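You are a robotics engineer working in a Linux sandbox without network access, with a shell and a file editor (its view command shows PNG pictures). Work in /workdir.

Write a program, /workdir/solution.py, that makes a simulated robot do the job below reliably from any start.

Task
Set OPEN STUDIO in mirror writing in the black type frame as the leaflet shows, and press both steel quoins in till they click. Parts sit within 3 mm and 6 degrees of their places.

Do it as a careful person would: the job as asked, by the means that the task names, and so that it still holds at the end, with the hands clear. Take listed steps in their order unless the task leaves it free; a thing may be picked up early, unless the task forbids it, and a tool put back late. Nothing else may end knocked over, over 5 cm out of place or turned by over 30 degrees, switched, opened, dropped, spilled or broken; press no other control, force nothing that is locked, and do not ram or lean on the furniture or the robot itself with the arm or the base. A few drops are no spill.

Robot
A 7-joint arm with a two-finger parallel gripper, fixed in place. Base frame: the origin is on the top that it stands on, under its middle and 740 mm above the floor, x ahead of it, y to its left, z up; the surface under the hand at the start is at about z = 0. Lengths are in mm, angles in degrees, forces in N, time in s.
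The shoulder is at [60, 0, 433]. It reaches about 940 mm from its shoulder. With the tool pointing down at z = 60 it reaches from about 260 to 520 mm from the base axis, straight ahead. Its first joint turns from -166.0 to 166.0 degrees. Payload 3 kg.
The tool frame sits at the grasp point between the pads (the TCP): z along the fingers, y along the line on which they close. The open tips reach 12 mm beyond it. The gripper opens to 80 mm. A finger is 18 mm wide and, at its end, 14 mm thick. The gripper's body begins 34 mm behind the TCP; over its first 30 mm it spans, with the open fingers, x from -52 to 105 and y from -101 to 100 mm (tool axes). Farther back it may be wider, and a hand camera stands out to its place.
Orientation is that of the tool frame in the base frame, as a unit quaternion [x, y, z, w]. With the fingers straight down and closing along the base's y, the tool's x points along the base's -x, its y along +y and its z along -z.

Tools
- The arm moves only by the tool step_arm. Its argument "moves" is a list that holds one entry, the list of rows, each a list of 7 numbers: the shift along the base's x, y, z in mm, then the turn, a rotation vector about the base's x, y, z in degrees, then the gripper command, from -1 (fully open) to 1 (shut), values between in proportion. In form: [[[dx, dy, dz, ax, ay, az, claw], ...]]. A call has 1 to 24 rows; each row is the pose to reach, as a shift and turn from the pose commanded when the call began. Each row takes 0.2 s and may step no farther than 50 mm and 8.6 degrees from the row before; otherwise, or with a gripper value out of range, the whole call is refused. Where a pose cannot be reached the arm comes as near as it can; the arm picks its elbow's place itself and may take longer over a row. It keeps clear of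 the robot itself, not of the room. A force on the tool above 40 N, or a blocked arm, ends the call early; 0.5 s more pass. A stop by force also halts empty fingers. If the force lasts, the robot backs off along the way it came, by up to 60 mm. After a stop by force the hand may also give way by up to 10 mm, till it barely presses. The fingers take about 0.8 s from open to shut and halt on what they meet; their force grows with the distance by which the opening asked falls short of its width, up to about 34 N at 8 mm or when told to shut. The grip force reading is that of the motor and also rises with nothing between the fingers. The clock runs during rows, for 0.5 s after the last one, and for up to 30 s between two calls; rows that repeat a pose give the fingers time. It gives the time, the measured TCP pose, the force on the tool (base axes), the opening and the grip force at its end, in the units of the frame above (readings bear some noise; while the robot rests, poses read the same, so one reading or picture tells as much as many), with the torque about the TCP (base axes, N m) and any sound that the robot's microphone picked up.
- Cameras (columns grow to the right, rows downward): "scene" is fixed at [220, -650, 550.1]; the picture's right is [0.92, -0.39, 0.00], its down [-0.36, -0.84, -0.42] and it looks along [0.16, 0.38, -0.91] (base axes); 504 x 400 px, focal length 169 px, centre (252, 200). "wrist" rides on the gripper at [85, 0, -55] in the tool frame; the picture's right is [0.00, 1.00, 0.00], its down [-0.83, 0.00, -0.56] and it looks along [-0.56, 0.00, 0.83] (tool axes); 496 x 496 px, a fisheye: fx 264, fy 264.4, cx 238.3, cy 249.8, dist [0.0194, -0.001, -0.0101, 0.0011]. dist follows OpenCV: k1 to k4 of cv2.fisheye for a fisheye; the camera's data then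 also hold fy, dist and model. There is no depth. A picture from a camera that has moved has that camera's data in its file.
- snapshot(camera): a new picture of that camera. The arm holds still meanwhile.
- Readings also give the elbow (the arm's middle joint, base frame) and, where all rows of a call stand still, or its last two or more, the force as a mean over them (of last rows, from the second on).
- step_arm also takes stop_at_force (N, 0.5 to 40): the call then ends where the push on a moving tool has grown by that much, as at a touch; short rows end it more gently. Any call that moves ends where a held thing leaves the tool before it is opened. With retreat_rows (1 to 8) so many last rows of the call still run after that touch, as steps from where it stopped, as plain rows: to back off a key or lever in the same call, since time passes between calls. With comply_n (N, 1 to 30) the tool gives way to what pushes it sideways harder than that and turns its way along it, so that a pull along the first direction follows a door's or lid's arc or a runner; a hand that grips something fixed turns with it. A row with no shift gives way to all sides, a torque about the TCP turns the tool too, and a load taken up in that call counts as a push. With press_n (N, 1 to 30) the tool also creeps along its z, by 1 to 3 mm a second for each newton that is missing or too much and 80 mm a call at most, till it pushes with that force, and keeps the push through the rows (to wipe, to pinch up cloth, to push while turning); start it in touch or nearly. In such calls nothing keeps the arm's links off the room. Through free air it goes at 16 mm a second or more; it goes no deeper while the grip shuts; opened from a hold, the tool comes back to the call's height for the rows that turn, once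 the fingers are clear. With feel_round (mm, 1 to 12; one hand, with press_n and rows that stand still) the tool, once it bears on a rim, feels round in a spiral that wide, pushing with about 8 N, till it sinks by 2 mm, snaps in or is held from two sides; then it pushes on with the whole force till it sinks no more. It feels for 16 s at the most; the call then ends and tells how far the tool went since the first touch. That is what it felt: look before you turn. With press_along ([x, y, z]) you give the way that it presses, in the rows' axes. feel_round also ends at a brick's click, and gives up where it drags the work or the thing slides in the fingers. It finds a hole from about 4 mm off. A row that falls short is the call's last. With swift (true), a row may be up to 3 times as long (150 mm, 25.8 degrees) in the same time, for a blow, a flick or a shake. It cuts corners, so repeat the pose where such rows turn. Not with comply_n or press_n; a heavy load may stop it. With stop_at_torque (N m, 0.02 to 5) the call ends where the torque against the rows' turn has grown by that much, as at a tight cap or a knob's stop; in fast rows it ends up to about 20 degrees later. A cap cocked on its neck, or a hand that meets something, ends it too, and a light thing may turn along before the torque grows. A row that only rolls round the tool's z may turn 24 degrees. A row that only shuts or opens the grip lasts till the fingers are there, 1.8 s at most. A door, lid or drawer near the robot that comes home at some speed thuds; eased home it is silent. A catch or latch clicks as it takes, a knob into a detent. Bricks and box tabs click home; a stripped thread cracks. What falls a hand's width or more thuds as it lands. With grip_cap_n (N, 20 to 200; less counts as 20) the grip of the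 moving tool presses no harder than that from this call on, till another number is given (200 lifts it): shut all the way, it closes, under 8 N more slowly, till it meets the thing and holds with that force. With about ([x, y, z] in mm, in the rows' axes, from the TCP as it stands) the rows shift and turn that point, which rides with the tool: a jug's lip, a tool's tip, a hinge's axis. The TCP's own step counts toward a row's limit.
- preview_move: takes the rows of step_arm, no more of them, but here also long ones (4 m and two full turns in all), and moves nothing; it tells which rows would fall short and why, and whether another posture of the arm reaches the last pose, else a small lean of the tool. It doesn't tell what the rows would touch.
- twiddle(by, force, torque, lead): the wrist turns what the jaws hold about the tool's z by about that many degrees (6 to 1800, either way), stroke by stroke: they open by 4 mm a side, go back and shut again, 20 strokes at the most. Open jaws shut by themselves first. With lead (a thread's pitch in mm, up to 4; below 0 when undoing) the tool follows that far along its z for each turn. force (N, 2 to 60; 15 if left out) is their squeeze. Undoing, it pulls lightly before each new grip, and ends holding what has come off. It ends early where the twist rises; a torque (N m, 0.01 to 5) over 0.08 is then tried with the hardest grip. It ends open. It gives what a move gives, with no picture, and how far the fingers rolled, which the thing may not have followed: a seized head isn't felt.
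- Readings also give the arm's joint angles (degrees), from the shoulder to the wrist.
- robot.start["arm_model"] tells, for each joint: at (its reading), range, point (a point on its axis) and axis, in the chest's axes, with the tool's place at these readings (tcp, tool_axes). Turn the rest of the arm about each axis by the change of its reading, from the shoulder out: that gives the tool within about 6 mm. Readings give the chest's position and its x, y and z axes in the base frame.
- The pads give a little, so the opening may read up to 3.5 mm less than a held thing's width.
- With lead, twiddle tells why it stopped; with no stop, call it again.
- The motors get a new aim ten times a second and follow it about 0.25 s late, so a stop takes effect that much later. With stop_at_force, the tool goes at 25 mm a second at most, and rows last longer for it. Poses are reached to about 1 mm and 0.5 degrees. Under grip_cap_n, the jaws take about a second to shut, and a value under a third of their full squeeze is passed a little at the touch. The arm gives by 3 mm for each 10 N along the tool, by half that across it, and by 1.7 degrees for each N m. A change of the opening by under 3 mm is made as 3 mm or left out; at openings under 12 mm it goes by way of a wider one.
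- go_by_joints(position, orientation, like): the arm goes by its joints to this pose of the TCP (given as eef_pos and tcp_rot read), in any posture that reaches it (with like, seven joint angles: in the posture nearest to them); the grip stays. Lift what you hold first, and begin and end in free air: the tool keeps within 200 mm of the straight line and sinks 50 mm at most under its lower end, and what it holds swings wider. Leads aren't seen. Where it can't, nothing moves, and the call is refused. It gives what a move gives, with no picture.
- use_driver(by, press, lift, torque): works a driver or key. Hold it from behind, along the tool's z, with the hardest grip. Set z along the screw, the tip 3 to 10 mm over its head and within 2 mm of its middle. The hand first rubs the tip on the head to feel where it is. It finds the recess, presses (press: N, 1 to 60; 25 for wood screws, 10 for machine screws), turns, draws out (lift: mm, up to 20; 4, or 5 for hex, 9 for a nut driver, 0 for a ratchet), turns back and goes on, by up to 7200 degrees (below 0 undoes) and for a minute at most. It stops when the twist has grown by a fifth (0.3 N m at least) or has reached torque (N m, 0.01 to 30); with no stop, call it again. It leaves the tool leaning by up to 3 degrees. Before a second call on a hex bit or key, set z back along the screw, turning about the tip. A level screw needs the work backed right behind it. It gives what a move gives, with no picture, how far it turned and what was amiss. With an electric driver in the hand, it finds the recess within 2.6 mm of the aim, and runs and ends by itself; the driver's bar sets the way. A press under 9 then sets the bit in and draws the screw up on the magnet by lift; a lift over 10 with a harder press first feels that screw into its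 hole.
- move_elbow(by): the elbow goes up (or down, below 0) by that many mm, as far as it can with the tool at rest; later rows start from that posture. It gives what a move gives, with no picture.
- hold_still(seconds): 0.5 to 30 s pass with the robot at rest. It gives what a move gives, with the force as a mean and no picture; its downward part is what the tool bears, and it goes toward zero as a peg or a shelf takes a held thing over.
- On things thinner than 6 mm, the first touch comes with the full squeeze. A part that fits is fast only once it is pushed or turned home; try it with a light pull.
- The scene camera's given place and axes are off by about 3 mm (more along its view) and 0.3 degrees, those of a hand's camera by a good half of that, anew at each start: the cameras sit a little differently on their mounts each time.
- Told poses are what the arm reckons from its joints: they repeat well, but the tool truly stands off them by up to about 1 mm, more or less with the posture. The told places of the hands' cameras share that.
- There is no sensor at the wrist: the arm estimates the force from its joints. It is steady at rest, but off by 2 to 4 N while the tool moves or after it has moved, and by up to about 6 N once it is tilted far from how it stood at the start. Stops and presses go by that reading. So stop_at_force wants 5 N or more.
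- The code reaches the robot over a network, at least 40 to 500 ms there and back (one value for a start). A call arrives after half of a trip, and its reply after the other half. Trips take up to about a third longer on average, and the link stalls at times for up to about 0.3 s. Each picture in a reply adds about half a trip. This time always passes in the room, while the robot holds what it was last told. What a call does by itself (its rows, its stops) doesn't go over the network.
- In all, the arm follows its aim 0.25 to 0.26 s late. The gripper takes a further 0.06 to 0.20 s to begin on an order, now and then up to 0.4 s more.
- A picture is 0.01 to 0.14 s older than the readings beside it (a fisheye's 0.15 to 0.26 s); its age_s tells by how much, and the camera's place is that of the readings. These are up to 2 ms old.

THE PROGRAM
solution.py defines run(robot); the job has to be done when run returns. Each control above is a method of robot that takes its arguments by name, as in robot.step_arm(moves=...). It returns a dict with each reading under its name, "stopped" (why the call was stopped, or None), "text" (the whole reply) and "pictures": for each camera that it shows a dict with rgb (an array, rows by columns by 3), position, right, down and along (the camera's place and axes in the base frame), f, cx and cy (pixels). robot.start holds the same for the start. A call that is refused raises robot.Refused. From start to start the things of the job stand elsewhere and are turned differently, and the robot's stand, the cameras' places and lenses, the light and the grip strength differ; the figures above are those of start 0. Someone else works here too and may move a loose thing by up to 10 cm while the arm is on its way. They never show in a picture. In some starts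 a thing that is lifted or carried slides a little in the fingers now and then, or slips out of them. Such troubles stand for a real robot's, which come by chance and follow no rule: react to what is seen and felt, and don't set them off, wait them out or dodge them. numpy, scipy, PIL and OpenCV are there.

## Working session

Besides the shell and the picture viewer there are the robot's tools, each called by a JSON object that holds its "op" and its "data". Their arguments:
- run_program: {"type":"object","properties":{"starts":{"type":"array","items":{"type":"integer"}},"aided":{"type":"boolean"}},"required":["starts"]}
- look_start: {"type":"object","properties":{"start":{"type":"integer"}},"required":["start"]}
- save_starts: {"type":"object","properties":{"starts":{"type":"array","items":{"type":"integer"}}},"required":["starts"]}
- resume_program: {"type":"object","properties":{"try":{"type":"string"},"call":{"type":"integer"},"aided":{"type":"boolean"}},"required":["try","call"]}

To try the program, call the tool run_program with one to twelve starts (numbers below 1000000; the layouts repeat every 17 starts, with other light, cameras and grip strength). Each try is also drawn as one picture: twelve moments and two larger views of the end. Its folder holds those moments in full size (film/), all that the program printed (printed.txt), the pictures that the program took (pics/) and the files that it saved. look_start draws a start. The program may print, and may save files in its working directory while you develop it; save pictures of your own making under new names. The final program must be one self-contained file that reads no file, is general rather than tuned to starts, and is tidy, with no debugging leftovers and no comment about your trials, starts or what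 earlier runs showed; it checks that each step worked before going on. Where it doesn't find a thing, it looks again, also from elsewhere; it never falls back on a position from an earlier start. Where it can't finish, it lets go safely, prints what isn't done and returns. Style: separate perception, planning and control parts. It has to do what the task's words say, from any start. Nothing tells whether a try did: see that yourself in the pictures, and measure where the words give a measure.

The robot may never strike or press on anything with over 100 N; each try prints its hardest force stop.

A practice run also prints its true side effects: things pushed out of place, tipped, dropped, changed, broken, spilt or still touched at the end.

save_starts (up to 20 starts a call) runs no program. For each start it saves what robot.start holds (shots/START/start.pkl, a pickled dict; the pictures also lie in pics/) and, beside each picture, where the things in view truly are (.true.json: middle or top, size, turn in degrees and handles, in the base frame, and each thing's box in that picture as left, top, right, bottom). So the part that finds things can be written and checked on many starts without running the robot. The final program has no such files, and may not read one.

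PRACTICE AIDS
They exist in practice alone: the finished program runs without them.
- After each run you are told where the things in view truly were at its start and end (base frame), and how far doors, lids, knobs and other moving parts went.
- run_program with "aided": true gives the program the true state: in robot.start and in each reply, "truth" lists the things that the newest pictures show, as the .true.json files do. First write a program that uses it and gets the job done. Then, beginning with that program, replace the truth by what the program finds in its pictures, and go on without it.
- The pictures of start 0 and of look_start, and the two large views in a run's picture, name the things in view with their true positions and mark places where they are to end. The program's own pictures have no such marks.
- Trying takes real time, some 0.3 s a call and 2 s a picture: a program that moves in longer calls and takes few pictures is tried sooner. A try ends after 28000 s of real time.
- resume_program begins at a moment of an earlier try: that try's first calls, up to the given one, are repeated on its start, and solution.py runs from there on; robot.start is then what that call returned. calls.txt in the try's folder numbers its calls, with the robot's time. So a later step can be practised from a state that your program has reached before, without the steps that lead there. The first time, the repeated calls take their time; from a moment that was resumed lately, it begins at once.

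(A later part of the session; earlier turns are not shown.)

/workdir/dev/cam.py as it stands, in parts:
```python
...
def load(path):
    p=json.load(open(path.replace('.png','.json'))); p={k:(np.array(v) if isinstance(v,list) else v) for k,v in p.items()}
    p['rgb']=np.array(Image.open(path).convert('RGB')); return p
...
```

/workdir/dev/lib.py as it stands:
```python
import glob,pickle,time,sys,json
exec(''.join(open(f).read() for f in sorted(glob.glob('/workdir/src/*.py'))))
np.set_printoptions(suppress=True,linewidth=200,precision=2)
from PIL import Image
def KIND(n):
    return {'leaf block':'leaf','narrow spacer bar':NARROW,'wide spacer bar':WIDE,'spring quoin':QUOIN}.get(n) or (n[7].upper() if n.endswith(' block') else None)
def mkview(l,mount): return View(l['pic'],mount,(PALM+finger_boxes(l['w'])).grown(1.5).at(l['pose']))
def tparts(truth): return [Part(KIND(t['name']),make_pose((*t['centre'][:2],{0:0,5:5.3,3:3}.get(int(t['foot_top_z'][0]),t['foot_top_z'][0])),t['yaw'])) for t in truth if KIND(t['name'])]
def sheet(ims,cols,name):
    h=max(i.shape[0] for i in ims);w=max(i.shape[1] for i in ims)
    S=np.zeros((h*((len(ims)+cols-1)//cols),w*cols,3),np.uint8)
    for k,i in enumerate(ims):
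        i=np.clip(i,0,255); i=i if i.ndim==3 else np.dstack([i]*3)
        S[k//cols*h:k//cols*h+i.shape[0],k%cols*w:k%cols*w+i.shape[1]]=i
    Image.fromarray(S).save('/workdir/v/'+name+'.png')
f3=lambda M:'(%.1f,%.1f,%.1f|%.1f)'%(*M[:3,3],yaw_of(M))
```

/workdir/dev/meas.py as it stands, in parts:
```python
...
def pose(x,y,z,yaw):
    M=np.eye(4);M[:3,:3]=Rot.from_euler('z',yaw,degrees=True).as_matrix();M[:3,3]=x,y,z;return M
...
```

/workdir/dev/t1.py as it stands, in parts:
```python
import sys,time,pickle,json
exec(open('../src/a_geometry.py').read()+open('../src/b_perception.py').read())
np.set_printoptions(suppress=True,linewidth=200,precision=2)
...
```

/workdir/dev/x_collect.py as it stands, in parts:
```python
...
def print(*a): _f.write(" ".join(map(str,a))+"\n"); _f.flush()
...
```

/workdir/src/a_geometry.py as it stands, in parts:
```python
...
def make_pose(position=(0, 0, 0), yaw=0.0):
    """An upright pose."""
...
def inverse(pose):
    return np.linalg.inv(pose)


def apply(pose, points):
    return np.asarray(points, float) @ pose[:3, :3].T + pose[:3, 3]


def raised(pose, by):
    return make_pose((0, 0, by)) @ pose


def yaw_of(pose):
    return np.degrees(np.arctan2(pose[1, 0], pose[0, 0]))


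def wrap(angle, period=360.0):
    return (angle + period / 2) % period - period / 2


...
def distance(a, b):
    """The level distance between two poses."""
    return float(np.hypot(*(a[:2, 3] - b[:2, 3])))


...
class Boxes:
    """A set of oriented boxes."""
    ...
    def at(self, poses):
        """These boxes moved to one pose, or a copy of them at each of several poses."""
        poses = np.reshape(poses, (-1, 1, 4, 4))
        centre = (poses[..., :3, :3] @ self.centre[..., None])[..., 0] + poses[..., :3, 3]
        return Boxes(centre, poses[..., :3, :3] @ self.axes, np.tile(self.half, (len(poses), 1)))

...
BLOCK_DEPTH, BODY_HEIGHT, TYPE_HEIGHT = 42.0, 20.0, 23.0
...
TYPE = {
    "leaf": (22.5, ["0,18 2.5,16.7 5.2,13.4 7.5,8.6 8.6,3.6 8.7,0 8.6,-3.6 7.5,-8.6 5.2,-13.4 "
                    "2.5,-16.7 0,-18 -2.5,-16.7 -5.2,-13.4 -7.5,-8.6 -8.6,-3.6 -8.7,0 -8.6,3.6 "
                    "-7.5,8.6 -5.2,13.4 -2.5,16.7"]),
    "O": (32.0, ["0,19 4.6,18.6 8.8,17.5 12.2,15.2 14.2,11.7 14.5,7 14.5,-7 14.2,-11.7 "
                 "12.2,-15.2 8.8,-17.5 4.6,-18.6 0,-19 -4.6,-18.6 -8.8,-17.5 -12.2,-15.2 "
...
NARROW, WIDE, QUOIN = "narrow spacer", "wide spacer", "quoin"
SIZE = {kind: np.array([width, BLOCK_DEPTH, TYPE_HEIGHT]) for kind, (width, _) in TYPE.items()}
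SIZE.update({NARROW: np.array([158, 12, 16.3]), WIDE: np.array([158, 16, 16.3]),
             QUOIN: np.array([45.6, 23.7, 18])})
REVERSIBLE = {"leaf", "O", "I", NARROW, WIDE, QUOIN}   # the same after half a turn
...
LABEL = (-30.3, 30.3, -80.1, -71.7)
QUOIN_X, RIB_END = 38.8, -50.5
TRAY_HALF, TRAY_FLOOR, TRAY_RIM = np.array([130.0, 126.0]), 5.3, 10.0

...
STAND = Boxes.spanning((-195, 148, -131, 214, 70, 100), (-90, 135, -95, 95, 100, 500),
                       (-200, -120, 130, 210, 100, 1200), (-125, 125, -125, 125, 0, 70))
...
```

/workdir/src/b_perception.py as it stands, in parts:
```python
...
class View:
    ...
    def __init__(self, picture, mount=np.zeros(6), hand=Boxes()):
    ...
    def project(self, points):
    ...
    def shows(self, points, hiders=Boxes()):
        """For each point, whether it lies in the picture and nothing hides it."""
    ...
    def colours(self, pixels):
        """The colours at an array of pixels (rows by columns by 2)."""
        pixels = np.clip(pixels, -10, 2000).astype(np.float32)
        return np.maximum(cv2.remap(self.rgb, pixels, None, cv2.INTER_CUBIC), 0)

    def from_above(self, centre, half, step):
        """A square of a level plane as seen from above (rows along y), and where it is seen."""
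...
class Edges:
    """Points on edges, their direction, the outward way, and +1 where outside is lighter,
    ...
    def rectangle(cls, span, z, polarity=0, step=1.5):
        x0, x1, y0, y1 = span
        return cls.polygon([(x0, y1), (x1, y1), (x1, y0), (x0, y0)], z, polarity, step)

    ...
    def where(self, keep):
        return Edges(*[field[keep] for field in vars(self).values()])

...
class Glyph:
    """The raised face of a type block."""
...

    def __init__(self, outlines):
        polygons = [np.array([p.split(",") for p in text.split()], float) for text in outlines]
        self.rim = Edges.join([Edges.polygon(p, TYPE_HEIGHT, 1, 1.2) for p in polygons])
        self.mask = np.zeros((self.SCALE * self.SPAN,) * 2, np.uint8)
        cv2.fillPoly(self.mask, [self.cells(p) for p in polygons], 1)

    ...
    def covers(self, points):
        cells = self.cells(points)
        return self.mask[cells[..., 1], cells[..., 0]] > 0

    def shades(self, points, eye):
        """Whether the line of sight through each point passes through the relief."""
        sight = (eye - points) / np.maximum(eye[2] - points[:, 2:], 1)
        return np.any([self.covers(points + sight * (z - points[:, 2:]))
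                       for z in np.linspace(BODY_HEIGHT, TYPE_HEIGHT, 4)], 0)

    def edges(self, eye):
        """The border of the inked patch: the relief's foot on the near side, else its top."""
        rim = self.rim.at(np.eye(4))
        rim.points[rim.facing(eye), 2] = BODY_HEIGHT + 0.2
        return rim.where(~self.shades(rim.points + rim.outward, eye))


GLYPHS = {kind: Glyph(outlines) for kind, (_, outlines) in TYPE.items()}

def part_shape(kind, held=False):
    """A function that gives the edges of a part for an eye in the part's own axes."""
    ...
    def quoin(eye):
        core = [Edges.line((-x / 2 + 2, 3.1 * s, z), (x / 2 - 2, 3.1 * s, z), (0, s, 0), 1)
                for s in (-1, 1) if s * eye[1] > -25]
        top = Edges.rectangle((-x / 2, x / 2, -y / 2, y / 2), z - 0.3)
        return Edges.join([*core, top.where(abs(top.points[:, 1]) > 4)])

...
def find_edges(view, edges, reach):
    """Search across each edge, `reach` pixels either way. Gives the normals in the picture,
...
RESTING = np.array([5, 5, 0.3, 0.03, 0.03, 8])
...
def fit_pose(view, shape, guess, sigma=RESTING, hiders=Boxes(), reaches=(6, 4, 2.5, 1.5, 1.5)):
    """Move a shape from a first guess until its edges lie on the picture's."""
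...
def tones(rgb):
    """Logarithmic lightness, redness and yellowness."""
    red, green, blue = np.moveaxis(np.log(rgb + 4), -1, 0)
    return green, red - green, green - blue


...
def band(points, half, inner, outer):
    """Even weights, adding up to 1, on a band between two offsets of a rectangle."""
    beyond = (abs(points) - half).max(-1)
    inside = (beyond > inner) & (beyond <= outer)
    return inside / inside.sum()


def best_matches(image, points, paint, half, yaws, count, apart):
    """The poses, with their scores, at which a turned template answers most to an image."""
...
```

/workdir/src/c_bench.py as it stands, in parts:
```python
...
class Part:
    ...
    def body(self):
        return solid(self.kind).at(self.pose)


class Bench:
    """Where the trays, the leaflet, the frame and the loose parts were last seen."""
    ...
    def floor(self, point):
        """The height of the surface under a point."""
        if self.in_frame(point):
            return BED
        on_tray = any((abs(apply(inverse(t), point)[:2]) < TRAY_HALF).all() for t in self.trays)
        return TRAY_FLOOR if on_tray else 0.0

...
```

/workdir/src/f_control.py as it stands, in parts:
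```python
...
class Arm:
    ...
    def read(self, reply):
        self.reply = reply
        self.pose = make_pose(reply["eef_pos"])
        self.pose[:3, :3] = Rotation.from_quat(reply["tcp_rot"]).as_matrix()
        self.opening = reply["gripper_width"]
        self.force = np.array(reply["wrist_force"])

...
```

View /workdir/v/a.png

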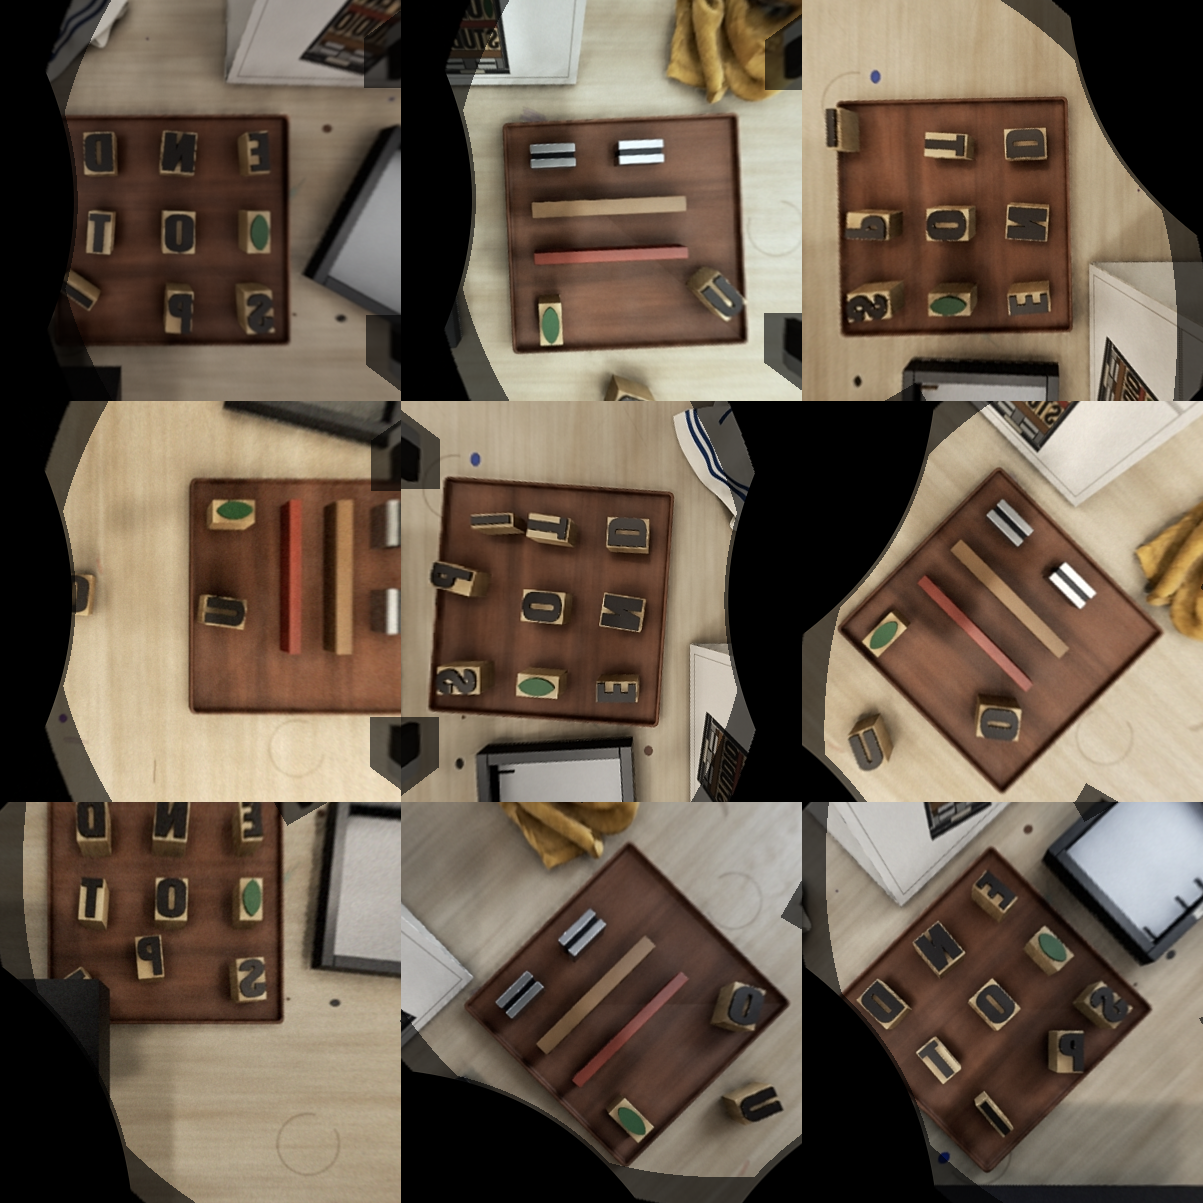

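```bash
cd /workdir && cat > dev/d2.py <<'E'
exec(open('/workdir/dev/lib.py').read())
runs=sorted(glob.glob('/workdir/runs/00[78]_start*/log.pkl'))
# tray size
for ti in (0,1):
  out=[]
  for r in runs:
    D=pickle.load(open(r,'rb')); v=mkview(D['log'][0],D['mount']); row=[]
    for k,(o,al) in enumerate((((1,0),(0,1)),((-1,0),(0,1)),((0,1),(1,0)),((0,-1),(1,0)))):
        o=np.array([*o,0.]);al=np.array([*al,0.]); T=D['trays'][ti]
        eye=apply(inverse(T),v.eye); z=0 if (eye-o*128)@o>0 else 10
        d=np.arange(110,150,.5); P=o*d[:,None,None]+al*np.linspace(-90,90,30)[None,:,None]+(0,0,z)
        L=tones(v.colours(v.project(apply(T,P))))[0].mean(1); row.append(d[np.argmax(L[4:]-L[:-4])+2])
    out.append((row[0]+row[1],row[2]+row[3]))
  print(ti,np.array(out).T)
# fits from truth
R={}
for r in runs:
    D=pickle.load(open(r,'rb'))
    for l in D['log']:
        if l['tag'][:4] not in('surv','hove'): continue
        v=mkview(l,D['mount']); P=tparts(l['truth'])
        for p in P:
            if np.hypot(*(p.pose[:2,3]-v.eye[:2]))>1.0*(v.eye[2]-25): continue
            hid=sum((q.body() for q in P if q is not p),STAND)
            f=fit_pose(v,part_shape(p.kind),p.pose,hiders=hid)
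            if f.seen<.8: continue
            e=inverse(p.pose)@f.pose
            x,y,z=SIZE[p.kind]
            if p.kind in TYPE:
                g=np.stack(np.meshgrid(np.arange(-x/2+1,x/2-.9,1),np.arange(-20,20.1,1)),-1).reshape(-1,2); g=np.c_[g,np.full(len(g),20.)]
                eye=apply(inverse(f.pose),v.eye); G=GLYPHS[p.kind]
                ink=np.all([G.covers(g+d) for d in((1.5,0,0),(-1.5,0,0),(0,1.5,0),(0,-1.5,0))],0); wood=~np.any([G.shades(g+d,eye) for d in((1,0,0),(-1,0,0),(0,1,0),(0,-1,0))],0)
                A=g[ink]+(0,0,3);B=g[wood]
            elif p.kind==QUOIN:
                xs=np.linspace(-18,18,10);A=np.array([(a,0,z) for a in xs]);B=np.array([(a,b,z) for a in xs for b in(-7.5,7.5)])
            else:
                A=B=np.array([(a,0,z) for a in np.linspace(-70,70,20)])
            c=[np.median(np.array(tones(v.colours(v.project(apply(f.pose,Q))[None]))).reshape(3,-1),1) if len(Q) else np.full(3,np.nan) for Q in(A,B)]
            R.setdefault((l['tag'][:4],p.kind),[]).append([f.support,*e[:3,3],yaw_of(e),*c[0],*c[1],c[1][0]-c[0][0]])
for k in sorted(R):
    a=np.array(R[k]); print(k,len(a),'sup',np.percentile(a[:,0],[0,50]),'err',a[:,1:5].mean(0),abs(a[:,1:5]).max(0))
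    if k[0]=='surv': print('      col',np.nanmin(a[:,5:],0),np.nanmax(a[:,5:],0))
E
OMP_NUM_THREADS=1 python3 dev/d2.py
```

```text
0 [[248.5 250.  252.5 250.5 250.5 251.5 250.  251.  250.  253. ]
 [247.  245.  246.5 246.  246.  246.5 246.  246.  245.5 247. ]]
1 [[247.5 249.  248.5 250.5 249.  250.  249.  248.5 249.5 248.5]
 [245.5 245.  246.  244.  245.5 246.5 244.  245.  246.5 246. ]]
('hove', 'D') 1 sup [0.74 0.74] err [ 0.25 -0.08 -0.07  0.69] [0.25 0.08 0.07 0.69]
('hove', 'E') 4 sup [0.79 0.82] err [ 1.11 -0.09 -0.07 -0.23] [1.87 0.69 0.13 0.45]
('hove', 'I') 4 sup [0.72 1.  ] err [-0.37  0.06 -0.01  0.07] [1.38 1.32 0.2  0.61]
('hove', 'O') 7 sup [0.51 0.95] err [ 0.33  0.02  0.1  -0.14] [1.58 0.87 0.36 0.56]
('hove', 'P') 1 sup [0.92 0.92] err [ 0.65  0.63 -0.08 -0.4 ] [0.65 0.63 0.08 0.4 ]
('hove', 'S') 3 sup [0.77 0.79] err [ 0.09 -0.22  0.11 -0.41] [1.11 1.08 0.15 0.62]
('hove', 'T') 2 sup [1. 1.] err [-0.24 -0.46  0.03 -0.05] [1.23 0.51 0.16 0.17]
('hove', 'U') 12 sup [0.65 0.79] err [ 0.13  0.12  0.19 -0.14] [0.93 1.2  0.33 0.58]
('hove', 'leaf') 15 sup [0.79 0.97] err [ 0.47 -0.1   0.06  0.06] [1.32 1.23 0.18 0.72]
('hove', 'narrow spacer') 10 sup [0.54 0.65] err [ 0.67  0.1  -0.19  0.09] [2.71 1.15 0.32 0.8 ]
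('hove', 'quoin') 18 sup [0.69 0.95] err [-0.23 -0.4  -0.07  0.04] [1.24 1.34 0.26 0.79]
('hove', 'wide spacer') 21 sup [0.55 0.79] err [ 0.28  0.03 -0.35  0.07] [2.5  1.33 0.53 0.71]
('surv', 'D') 13 sup [0.66 0.95] err [ 0.46  0.39 -0.08  0.23] [1.7  1.51 0.17 1.11]
      col [3.04 0.04 0.01 3.86 0.14 0.25 0.42] [4.24 0.22 0.16 4.93 0.26 0.37 1.06]
('surv', 'E') 12 sup [0.62 0.76] err [ 0.32  0.18 -0.04 -0.2 ] [1.42 1.48 0.06 0.75]
      col [ 3.53 -0.01 -0.    4.55  0.1   0.25  0.64] [4.32 0.16 0.16 5.25 0.22 0.33 1.12]
('surv', 'I') 14 sup [0.68 1.  ] err [-0.1  -0.25 -0.02  0.02] [1.23 2.16 0.06 0.63]
      col [2.8  0.04 0.01 4.48 0.12 0.24 0.76] [4.35 0.19 0.17 5.27 0.22 0.34 1.81]
('surv', 'N') 13 sup [0.64 0.93] err [ 0.23  0.09 -0.16 -0.22] [1.31 1.21 0.23 0.84]
      col [ 3.36  0.01 -0.01  4.33  0.1   0.26  0.76] [4.05 0.16 0.18 5.21 0.23 0.34 1.35]
('surv', 'O') 32 sup [0.64 0.94] err [ 0.09  0.1  -0.07 -0.08] [1.5  1.29 0.15 1.15]
      col [ 3.15 -0.01 -0.05  4.51  0.08  0.2   0.57] [4.47 0.23 0.2  5.32 0.22 0.34 1.66]
('surv', 'P') 19 sup [0.62 0.85] err [ 0.1  -0.31 -0.08 -0.07] [1.72 1.44 0.13 0.97]
      col [ 3.28  0.01 -0.03  4.7   0.11  0.26  1.06] [4.22 0.18 0.18 5.34 0.24 0.36 1.5 ]
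('surv', 'S') 17 sup [0.72 0.84] err [-0.06 -0.07 -0.05 -0.07] [1.65 1.13 0.09 0.65]
      col [ 3.03  0.   -0.02  4.58  0.08  0.21  0.67] [4.42 0.2  0.18 5.26 0.21 0.33 1.59]
('surv', 'T') 19 sup [0.8  0.98] err [ 0.25  0.06 -0.04 -0.14] [1.46 1.43 0.08 0.89]
      col [ 2.98 -0.   -0.03  4.75  0.06  0.2   0.91] [4.49 0.23 0.18 5.4  0.2  0.31 1.8 ]
('surv', 'U') 16 sup [0.77 0.95] err [ 0.25 -0.09 -0.05  0.04] [1.44 1.73 0.11 0.85]
      col [ 2.97 -0.01 -0.01  4.08  0.08  0.2   0.57] [4.52 0.28 0.22 5.11 0.25 0.41 1.39]
('surv', 'leaf') 36 sup [0.86 0.99] err [ 0.16 -0.07 -0.02  0.13] [1.64 1.71 0.05 1.18]
      col [ 4.13 -0.54  0.2   4.74  0.06  0.21  0.36] [ 4.94 -0.19  0.58  5.36  0.21  0.38  0.67]
('surv', 'narrow spacer') 18 sup [0.5  0.93] err [ 0.12 -0.08 -0.12  0.03] [1.99 1.51 0.15 0.6 ]
      col [4.02 0.43 0.07 4.02 0.43 0.07 0.  ] [4.8  0.76 0.29 4.8  0.76 0.29 0.  ]
('surv', 'quoin') 10 sup [0.97 1.  ] err [ 0.14 -0.5   0.01 -0.02] [0.88 1.73 0.11 0.35]
      col [ 2.17 -0.06 -0.18  4.44 -0.05 -0.03  0.91] [4.65 0.19 0.09 5.56 0.04 0.12 2.27]
('surv', 'wide spacer') 15 sup [0.57 0.97] err [-0.06 -0.07 -0.14  0.09] [2.28 1.94 0.2  0.62]
      col [4.53 0.14 0.23 4.53 0.14 0.23 0.  ] [5.07 0.31 0.38 5.07 0.31 0.38 0.  ]
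```

```bash
cd /workdir && sed -i 's/np.array(\[130.0, 126.0\]), 5.3, 10.0/np.array([125.0, 123.0]), 5.3, 12.0/' src/a_geometry.py && cat >> dev/lib.py <<'E'
def overlay(v,shape,pose,hid=Boxes(),size=300,span=None,zoom=None):
    e=shape(apply(inverse(pose),v.eye)).at(pose); e=e.where(v.shows(e.points,hid)); px=v.project(e.points)
    n,off,c=find_edges(v,e,1.5)
    mid=(px.min(0)+px.max(0))/2; z=zoom or size/(np.ptp(px,axis=0).max()+30)
    M=np.array([[z,0,size/2-mid[0]*z],[0,z,size/2-mid[1]*z]])
    im=cv2.warpAffine(v.picture['rgb'],M,(size,size),flags=cv2.INTER_CUBIC).astype(float)
    im=np.clip(im*230/np.percentile(im,99),0,255).astype(np.uint8).copy()
    for p,o,k in zip(px,off,c):
        cv2.circle(im,tuple(np.round((M@[*p,1])*8).astype(int)),8,(0,255,0) if abs(o)<.8 and k>10 else (255,0,0),-1,cv2.LINE_AA,3)
    return im
E
cat > dev/d3.py <<'E'
exec(open('/workdir/dev/lib.py').read())
runs=sorted(glob.glob('/workdir/runs/00[78]_start*/log.pkl')); R=[]
for r in runs:
    D=pickle.load(open(r,'rb'))
    for l in D['log']:
        if l['tag'][:4]!='hove': continue
        v=mkview(l,D['mount']); P=tparts(l['truth'])
        for p in P:
            if distance(p.pose,l['pose'])>30: continue
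            hid=sum((q.body() for q in P if q is not p),STAND)
            f=fit_pose(v,part_shape(p.kind),p.pose,hiders=hid)
            R.append((f.support,p.kind,overlay(v,part_shape(p.kind),f.pose,hid)))
R.sort(key=lambda r:r[0]); out=[];cnt={}
for s,k,im in R:
    cnt[k]=cnt.get(k,0)+1
    if cnt[k]<=2: out.append(im); print(k,round(s,2),end='; ')
sheet(out[:16],4,'a')
E
OMP_NUM_THREADS=1 python3 dev/d3.py
```

```text
O 0.51; narrow spacer 0.54; wide spacer 0.55; narrow spacer 0.56; wide spacer 0.58; U 0.65; U 0.65; I 0.72; leaf 0.79; leaf 0.79; quoin 0.87; E 0.88; quoin 0.89; O 0.92; I 1.0; 
```

View /workdir/v/a.png

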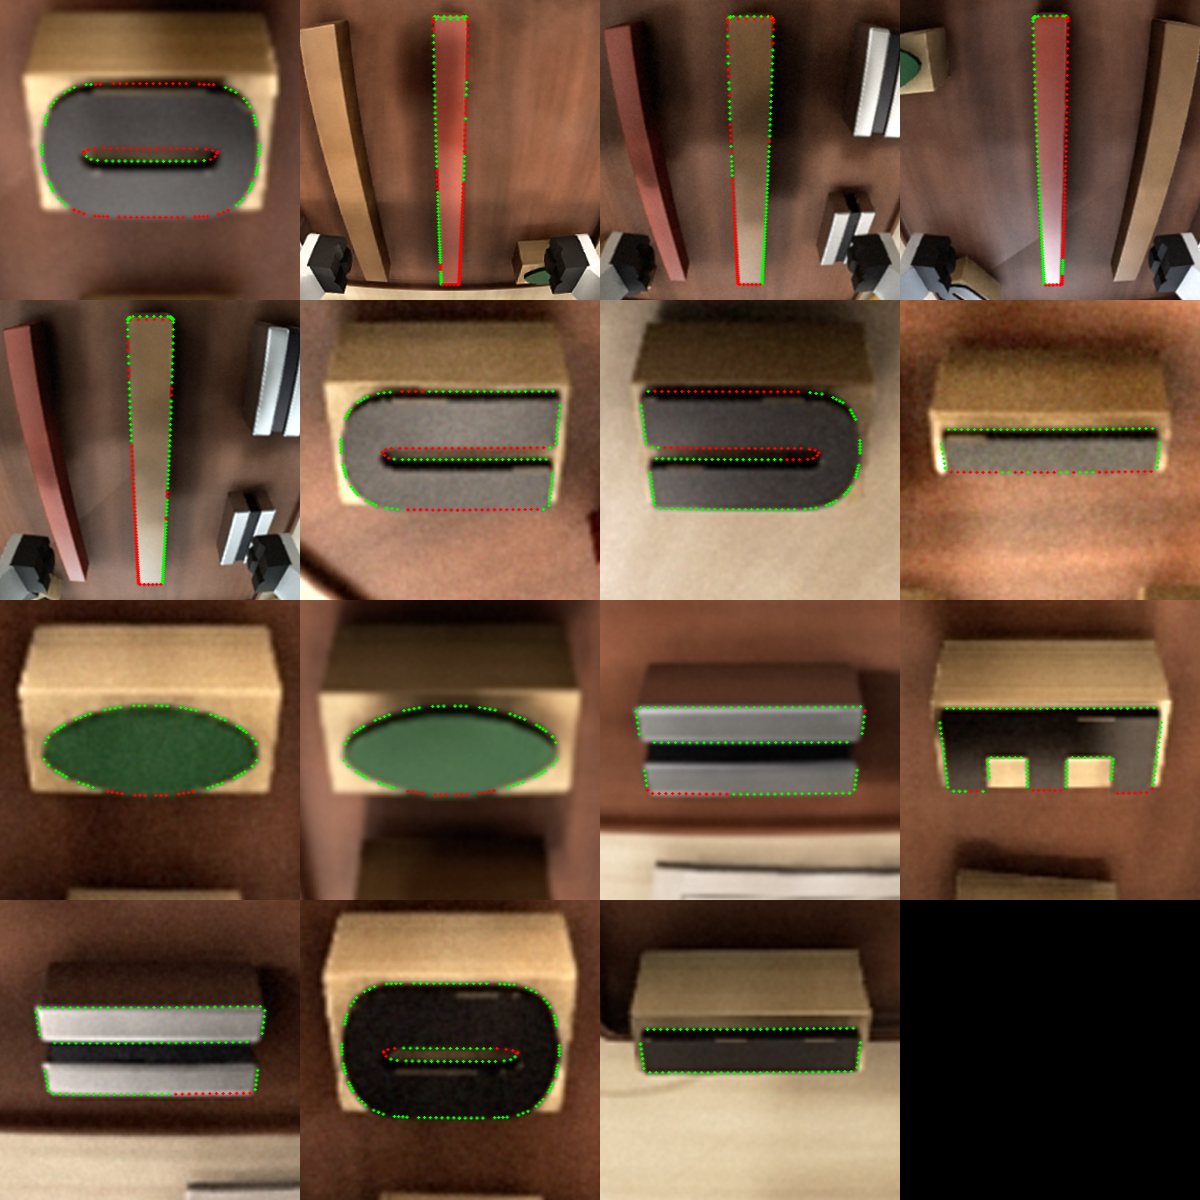

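```bash
cd /workdir && python3 - <<'E'
p='src/b_perception.py'; s=open(p).read()
s=s.replace('''    def __init__(self, outlines):
        polygons''','''    def __init__(self, width, outlines):
        self.half = np.array([width, BLOCK_DEPTH]) / 2
        polygons''')
s=s.replace('''        return rim.where(~self.shades(rim.points + rim.outward, eye))
''','''        beside = rim.points + 0.7 * rim.outward
        behind = eye + (beside - eye) * (BODY_HEIGHT - eye[2]) / (beside[:, 2:] - eye[2])
        rim.polarity = np.where((abs(behind[:, :2]) < self.half).all(1), 1, 0)
        return rim.where(~self.shades(rim.points + rim.outward, eye))
''')
s=s.replace("GLYPHS = {kind: Glyph(outlines) for kind, (_, outlines) in TYPE.items()}","GLYPHS = {kind: Glyph(*block) for kind, block in TYPE.items()}")
open(p,'w').write(s)
E
cat > dev/d4.py <<'E'
exec(open('/workdir/dev/lib.py').read())
runs=sorted(glob.glob('/workdir/runs/00[78]_start*/log.pkl'))
for kind in (NARROW,WIDE):
  items=[]
  for r in runs:
    D=pickle.load(open(r,'rb'))
    for l in D['log']:
        if l['tag'][:4] not in('surv','hove'): continue
        v=mkview(l,D['mount']); P=tparts(l['truth'])
        for p in P:
            if p.kind!=kind or np.hypot(*(p.pose[:2,3]-v.eye[:2]))>150: continue
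            hid=sum((q.body() for q in P if q is not p),STAND)
            f=fit_pose(v,part_shape(kind),p.pose,hiders=hid)
            if f.seen>.8: f.pose[2,3]=5.3; items.append([v,f.pose,hid,l['tag'][:4]])
  for it in range(4):
    # residuals by edge class
    res={}
    for item in items:
        v,pose,hid,tag=item
        sg=RESTING.copy();sg[2]=.01
        pose=item[1]=fit_pose(v,part_shape(kind),pose,sg,hid,(2.5,1.5,1.5)).pose
        e=part_shape(kind)(apply(inverse(pose),v.eye)); e=e.where(v.shows(apply(pose,e.points),hid)); pl=e.at(pose)
        n,off,c=find_edges(v,pl,2.5); px=v.project(pl.points)
        J=np.column_stack([np.sum(n*(v.project(pl.points+.1*a)-px),1)/.1 for a in pose[:3,:3].T])
        x,y,z=SIZE[kind]
        Js=np.c_[J[:,0]*e.points[:,0]/x,J[:,1]*e.points[:,1]/y,J[:,2]*e.points[:,2]/z]
        Jp=np.c_[J[:,:2],np.radians(J[:,1]*e.points[:,0]-J[:,0]*e.points[:,1])]
        w=np.clip((c-6)/20,0,1)/(1+(off/1.)**2)
        Pm=np.eye(len(w))-Jp@np.linalg.solve(Jp.T*w@Jp+1e-3*np.eye(3),Jp.T*w)
        A=Pm@Js;b=Pm@off
        for t in (tag,'all'):
            r=res.setdefault(t,[np.zeros((3,3)),np.zeros(3)]); r[0]+=A.T*w@A; r[1]+=A.T*w@b
    print(kind,SIZE[kind],{t:SIZE[kind]+np.linalg.solve(*r) for t,r in res.items()})
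    SIZE[kind]=SIZE[kind]+np.linalg.solve(*res['all'])
E
OMP_NUM_THREADS=1 python3 dev/d4.py
```

```text
narrow spacer [158.   12.   16.3] {'surv': array([157.58,  11.49,  15.54]), 'all': array([157.73,  11.52,  15.86]), 'hove': array([157.86,  11.54,  15.92])}
narrow spacer [157.73  11.52  15.86] {'surv': array([157.47,  11.42,  15.55]), 'all': array([157.55,  11.4 ,  15.85]), 'hove': array([157.64,  11.39,  15.9 ])}
narrow spacer [157.55  11.4   15.85] {'surv': array([157.44,  11.4 ,  15.55]), 'all': array([157.51,  11.36,  15.85]), 'hove': array([157.6 ,  11.35,  15.91])}
narrow spacer [157.51  11.36  15.85] {'surv': array([157.43,  11.39,  15.56]), 'all': array([157.51,  11.35,  15.85]), 'hove': array([157.6 ,  11.34,  15.91])}
wide spacer [158.   16.   16.3] {'surv': array([157.23,  15.62,  16.21]), 'all': array([157.81,  15.67,  15.95]), 'hove': array([158.07,  15.69,  15.91])}
wide spacer [157.81  15.67  15.95] {'surv': array([157.97,  15.65,  15.19]), 'all': array([157.7 ,  15.62,  15.95]), 'hove': array([157.9 ,  15.63,  15.92])}
wide spacer [157.7   15.62  15.95] {'surv': array([158.11,  15.66,  14.98]), 'all': array([157.68,  15.61,  15.95]), 'hove': array([157.86,  15.62,  15.93])}
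wide spacer [157.68  15.61  15.95] {'surv': array([158.12,  15.66,  14.96]), 'all': array([157.67,  15.6 ,  15.96]), 'hove': array([157.86,  15.61,  15.94])}
```

```bash
cd /workdir && python3 - <<'E'
p='src/a_geometry.py'; s=open(p).read()
s=s.replace("NARROW: np.array([158, 12, 16.3]), WIDE: np.array([158, 16, 16.3])","NARROW: np.array([157.8, 11.6, 16]), WIDE: np.array([157.8, 15.7, 16])")
open(p,'w').write(s)
p='src/b_perception.py'; s=open(p).read()
s+='''

def darkness(kind, points):
    """Where the top of a type block or a quoin is dark."""
    return GLYPHS[kind].covers(points) if kind in TYPE else abs(points[..., 1]) < QUOIN_CORE


def top_pattern(kind):
    """Template weights for the top of a part, to be matched with local contrast."""
    half = SIZE[kind][:2] / 2

    def paint(points):
        if kind in (NARROW, WIDE):
            return band(points, half, -8, 0) - band(points, half, 1, 8)
        inside = (abs(points) < half).all(-1)
        dark = darkness(kind, points) & inside
        return ((inside & ~dark) / np.sum(inside & ~dark) - dark / dark.sum())

    return paint


def has_colours(view, kind, pose):
    """Whether the top of a supposed part shows the colours of its kind."""
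    x, y, z = SIZE[kind]
    grid = np.array(list(product(np.linspace(2 - x / 2, x / 2 - 2, 15),
                                 np.linspace(1.5 - y / 2, y / 2 - 1.5, 15), [z])))

    def tone(points):
        colours = view.colours(view.project(apply(pose, points))[None])[0]
        return np.median(tones(colours), axis=1)

    if kind in (NARROW, WIDE):
        _, red, yellow = tone(grid)
        return red + yellow > 0.3 and (red - yellow > 0.12) == (kind == NARROW)
    dark = tone(grid[darkness(kind, grid)])
    if kind == QUOIN:
        light = tone(grid[~darkness(kind, grid)])
        return light[0] - dark[0] > 0.4 and light[1] + light[2] < 0.22
    rim = Edges.rectangle((1 - x / 2, x / 2 - 1, 1 - y / 2, y / 2 - 1), BODY_HEIGHT).points
    light = tone(rim[~GLYPHS[kind].shades(rim, apply(inverse(pose), view.eye))])
    return (light[0] - dark[0] > 0.15 and light[1] + light[2] > 0.2
            and (dark[1] < -0.12) == (kind == "leaf") and dark[1] < 0.35)


def guess_parts(view, kinds, reach):
    """Rough places (kind, top's middle, yaw) for parts within `reach` of the point under
    the camera."""
    rgb, seen, points = view.from_above((*view.eye[:2], 25), reach, 1.5)
    light, red, yellow = tones(rgb)
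    contrast = np.tanh((light + red - cv2.GaussianBlur(light + red, (0, 0), 4)) / 0.15) * seen
    for kind in kinds:
        half = np.hypot(*SIZE[kind][:2]) / 2
        if kind in (NARROW, WIDE):
            features = [red - yellow] if kind == NARROW else [contrast, red + yellow]
            searches = [(np.where(seen, f, np.median(f[seen])), half + 8, np.arange(0, 180, 2.5))
                        for f in features]
        else:
            searches = [(contrast, half, np.arange(0, 180 if kind in REVERSIBLE else 360, 7.5))]
        for image, half, yaws in searches:
            for pose, score in best_matches(image, points, top_pattern(kind), half, yaws, 4, 12):
                yield kind, raised(pose, 25), score
'''
s=s.replace("(-x / 2 + 2, 3.1 * s, z), (x / 2 - 2, 3.1 * s, z), (0, s, 0), 1)","(2 - x / 2, s * QUOIN_CORE, z), (x / 2 - 2, s * QUOIN_CORE, z), (0, s, 0), 1)")
open(p,'w').write(s)
p='src/a_geometry.py'; s=open(p).read()
s=s.replace("QUOIN_X, RIB_END = 38.8, -50.5","QUOIN_X, QUOIN_CORE, RIB_END = 38.8, 3.1, -50.5")
open(p,'w').write(s)
E
cat > dev/d5.py <<'E'
exec(open('/workdir/dev/lib.py').read())
runs=sorted(glob.glob('/workdir/runs/00[78]_start*/log.pkl'))[int(sys.argv[1])::2]
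R=[];M=[]
for r in runs:
    D=pickle.load(open(r,'rb')); B=Bench(D['trays'],D['leaflet'],D['frame'])
    for li,l in enumerate(D['log']):
        if l['tag'][:4] not in('surv','hove') or (l['tag'][0]=='h' and li%3): continue
        v=mkview(l,D['mount']); P=tparts(l['truth']); t0=time.time()
        G=list(guess_parts(v,SIZE,min(220,1.3*v.eye[2]))); t1=time.time(); got=set()
        for kind,top,score in G:
            p=top[:3,3]
            for _ in range(2):
                z=B.floor(p); h=z+SIZE[kind][2]-(1.5 if kind in TYPE else 0); p=v.eye+(top[:3,3]-v.eye)*(h-v.eye[2])/(25-v.eye[2])
            f=fit_pose(v,part_shape(kind),make_pose((*p[:2],z),yaw_of(top)),hiders=STAND)
            col=has_colours(v,kind,f.pose)
            near=[q for q in P if distance(q.pose,f.pose)<4 and q.kind==kind and abs(wrap(yaw_of(q.pose)-yaw_of(f.pose),180 if kind in REVERSIBLE|{'N','S'} else 360))<4]
            if kind==QUOIN and not near and any(q.kind==QUOIN and abs(distance(q.pose,f.pose)-90)<3 for q in P): near=[None]
            over=[q.kind for q in P if distance(q.pose,f.pose)<18]
            got.update(near)
            R.append((r[14:25],li,kind,bool(near),score,f.support,f.seen,col,over,np.hypot(*(f.pose[:2,3]-v.eye[:2]))/(v.eye[2]-25),f.pose))
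        for q in P:
            a=np.hypot(*(q.pose[:2,3]-v.eye[:2]))/(v.eye[2]-25)
            if q not in got and a<1.1 and v.shows(apply(q.pose,np.array(list(product((-.5,.5),(-.5,.5),(1,))))*SIZE[q.kind]),STAND).all(): print('miss',r[14:25],li,l['tag'],q.kind,round(a,2))
    print(r,round(t1-t0,1),round(time.time()-t1,1))
pickle.dump(R,open(f'/tmp/R{sys.argv[1]}.pkl','wb'))
E
cat > dev/d6.py <<'E'
exec(open('/workdir/dev/lib.py').read())
R=pickle.load(open('/tmp/R0.pkl','rb'))+pickle.load(open('/tmp/R1.pkl','rb'))
for k in SIZE:
    g=[r for r in R if r[2]==k and r[3] and r[6]>.85 and r[9]<1.1]; b=[r for r in R if r[2]==k and not r[3] and r[6]>.85 and r[7] and r[9]<1.1]
    print(k,len(g),'score',np.percentile([r[4] for r in g],[0,50]),'sup',np.percentile([r[5] for r in g],[0,10,50]),'colfail',sum(not r[7] for r in g))
    print('    bad free',[(round(r[5],2),round(r[4],2),r[0][-2:],r[1]) for r in sorted(b,key=lambda r:-r[5]) if not r[8]][:3],' over',[(round(r[5],2),round(r[4],2),r[8][0]) for r in sorted(b,key=lambda r:-r[5]) if r[8]][:3])
E
export OMP_NUM_THREADS=1; (python3 dev/d5.py 0 > /tmp/o0 & python3 dev/d5.py 1 > /tmp/o1; wait); cat /tmp/o0 /tmp/o1; python3 dev/d6.py
```

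```text
miss 007_start17 5 survey I 0.95
miss 007_start17 7 survey quoin 0.63
miss 007_start17 8 survey narrow spacer 0.75
miss 007_start17 9 hover U U 0.92
/workdir/runs/007_start17/log.pkl 2.5 0.9
miss 008_start19 6 survey D 1.05
miss 008_start19 7 survey quoin 0.22
miss 008_start19 12 hover wide spacer narrow spacer 1.01
/workdir/runs/008_start19/log.pkl 2.2 0.7
miss 008_start21 7 survey quoin 0.47
miss 008_start21 8 survey narrow spacer 0.78
miss 008_start21 12 hover wide spacer narrow spacer 1.05
miss 008_start21 15 hover I I 0.91
/workdir/runs/008_start21/log.pkl 2.0 0.5
miss 008_start26 8 survey narrow spacer 0.71
/workdir/runs/008_start26/log.pkl 1.9 0.7
miss 008_start30 7 survey quoin 0.27
/workdir/runs/008_start30/log.pkl 2.0 0.7
miss 008_start18 6 survey I 0.53
miss 008_start18 7 survey quoin 0.23
miss 008_start18 9 hover narrow spacer U 1.1
miss 008_start18 12 hover quoin quoin 0.89
/workdir/runs/008_start18/log.pkl 2.5 0.9
miss 008_start20 5 survey I 1.09
miss 008_start20 7 survey quoin 0.47
miss 008_start20 8 survey narrow spacer 0.77
miss 008_start20 15 hover I I 0.88
/workdir/runs/008_start20/log.pkl 2.1 0.7
miss 008_start25 7 survey quoin 0.48
miss 008_start25 8 survey narrow spacer 0.77
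/workdir/runs/008_start25/log.pkl 2.0 0.6
miss 008_start28 5 survey I 0.75
/workdir/runs/008_start28/log.pkl 4.1 0.8
miss 008_start31 8 survey narrow spacer 0.73
/workdir/runs/008_start31/log.pkl 2.1 0.6
leaf 39 score [1.3 1.6] sup [0.86 0.88 0.99] colfail 0
    bad free []  over []
O 33 score [0.99 1.59] sup [0.68 0.89 0.96] colfail 0
    bad free [(0.38, 0.66, '17', 8), (0.35, 0.85, '20', 5), (0.35, 0.73, '31', 12)]  over [(0.82, 1.1, 'D'), (0.78, 0.97, 'D'), (0.77, 1.5, 'D')]
P 19 score [1.28 1.59] sup [0.62 0.75 0.86] colfail 0
    bad free [(0.64, 0.88, '26', 5), (0.6, 0.94, '19', 5), (0.58, 0.88, '19', 6)]  over [(0.62, 1.02, 'T'), (0.61, 0.94, 'E'), (0.61, 0.92, 'T')]
E 13 score [1.22 1.45] sup [0.66 0.8  0.9 ] colfail 0
    bad free [(0.59, 1.02, '17', 6), (0.58, 0.95, '17', 5), (0.54, 0.92, '21', 8)]  over [(0.69, 0.99, 'P'), (0.64, 1.07, 'P'), (0.64, 1.07, 'P')]
N 18 score [0.81 1.38] sup [0.63 0.79 0.91] colfail 0
    bad free [(0.31, 0.83, '21', 9), (0.17, 0.65, '19', 12)]  over [(0.59, 0.75, 'N'), (0.49, 0.74, 'leaf'), (0.49, 0.84, 'I')]
S 18 score [0.94 1.35] sup [0.74 0.78 0.91] colfail 0
    bad free [(0.49, 0.68, '26', 7), (0.45, 0.7, '21', 8), (0.42, 0.7, '19', 7)]  over [(0.44, 0.71, 'U'), (0.43, 0.82, 'U'), (0.43, 0.85, 'S')]
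T 19 score [1.55 1.64] sup [0.91 0.94 0.98] colfail 0
    bad free [(0.73, 1.39, '21', 5), (0.71, 1.47, '18', 5), (0.71, 1.24, '25', 8)]  over [(0.74, 1.32, 'U'), (0.73, 1.28, 'U'), (0.72, 1.34, 'U')]
U 21 score [0.64 1.37] sup [0.73 0.79 0.95] colfail 0
    bad free [(0.5, 0.81, '21', 8), (0.36, 1.01, '30', 6), (0.33, 0.92, '21', 6)]  over [(0.79, 1.2, 'D'), (0.78, 1.05, 'D'), (0.74, 1.16, 'D')]
D 15 score [1.03 1.5 ] sup [0.83 0.86 0.95] colfail 0
    bad free [(0.46, 0.84, '21', 6), (0.32, 0.91, '30', 6), (0.29, 0.81, '18', 12)]  over [(0.9, 1.57, 'O'), (0.89, 1.37, 'O'), (0.89, 1.47, 'O')]
I 11 score [1.49 1.58] sup [0.96 0.99 1.  ] colfail 0
    bad free [(0.88, 1.54, '18', 6), (0.83, 1.51, '18', 6), (0.82, 1.47, '18', 6)]  over [(0.5, 1.34, 'U'), (0.47, 1.29, 'U'), (0.46, 1.27, 'U')]
narrow spacer 14 score [0.21 0.27] sup [0.66 0.69 0.85] colfail 0
    bad free [(0.82, 0.25, '25', 7), (0.82, 0.24, '20', 7), (0.81, 0.25, '21', 7)]  over [(0.85, 0.26, 'narrow spacer'), (0.85, 0.25, 'narrow spacer'), (0.85, 0.25, 'narrow spacer')]
wide spacer 22 score [0.94 1.41] sup [0.66 0.73 0.93] colfail 0
    bad free [(0.83, 1.34, '20', 8), (0.83, 1.19, '25', 8), (0.82, 1.34, '21', 8)]  over [(0.94, 1.1, 'wide spacer'), (0.94, 1.18, 'wide spacer'), (0.94, 1.06, 'wide spacer')]
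quoin 13 score [1.44 1.61] sup [0.06 0.73 0.98] colfail 1
    bad free [(0.67, 1.5, '31', 7), (0.46, 1.59, '19', 5), (0.36, 1.58, '19', 5)]  over [(0.67, 1.47, 'quoin')]
```

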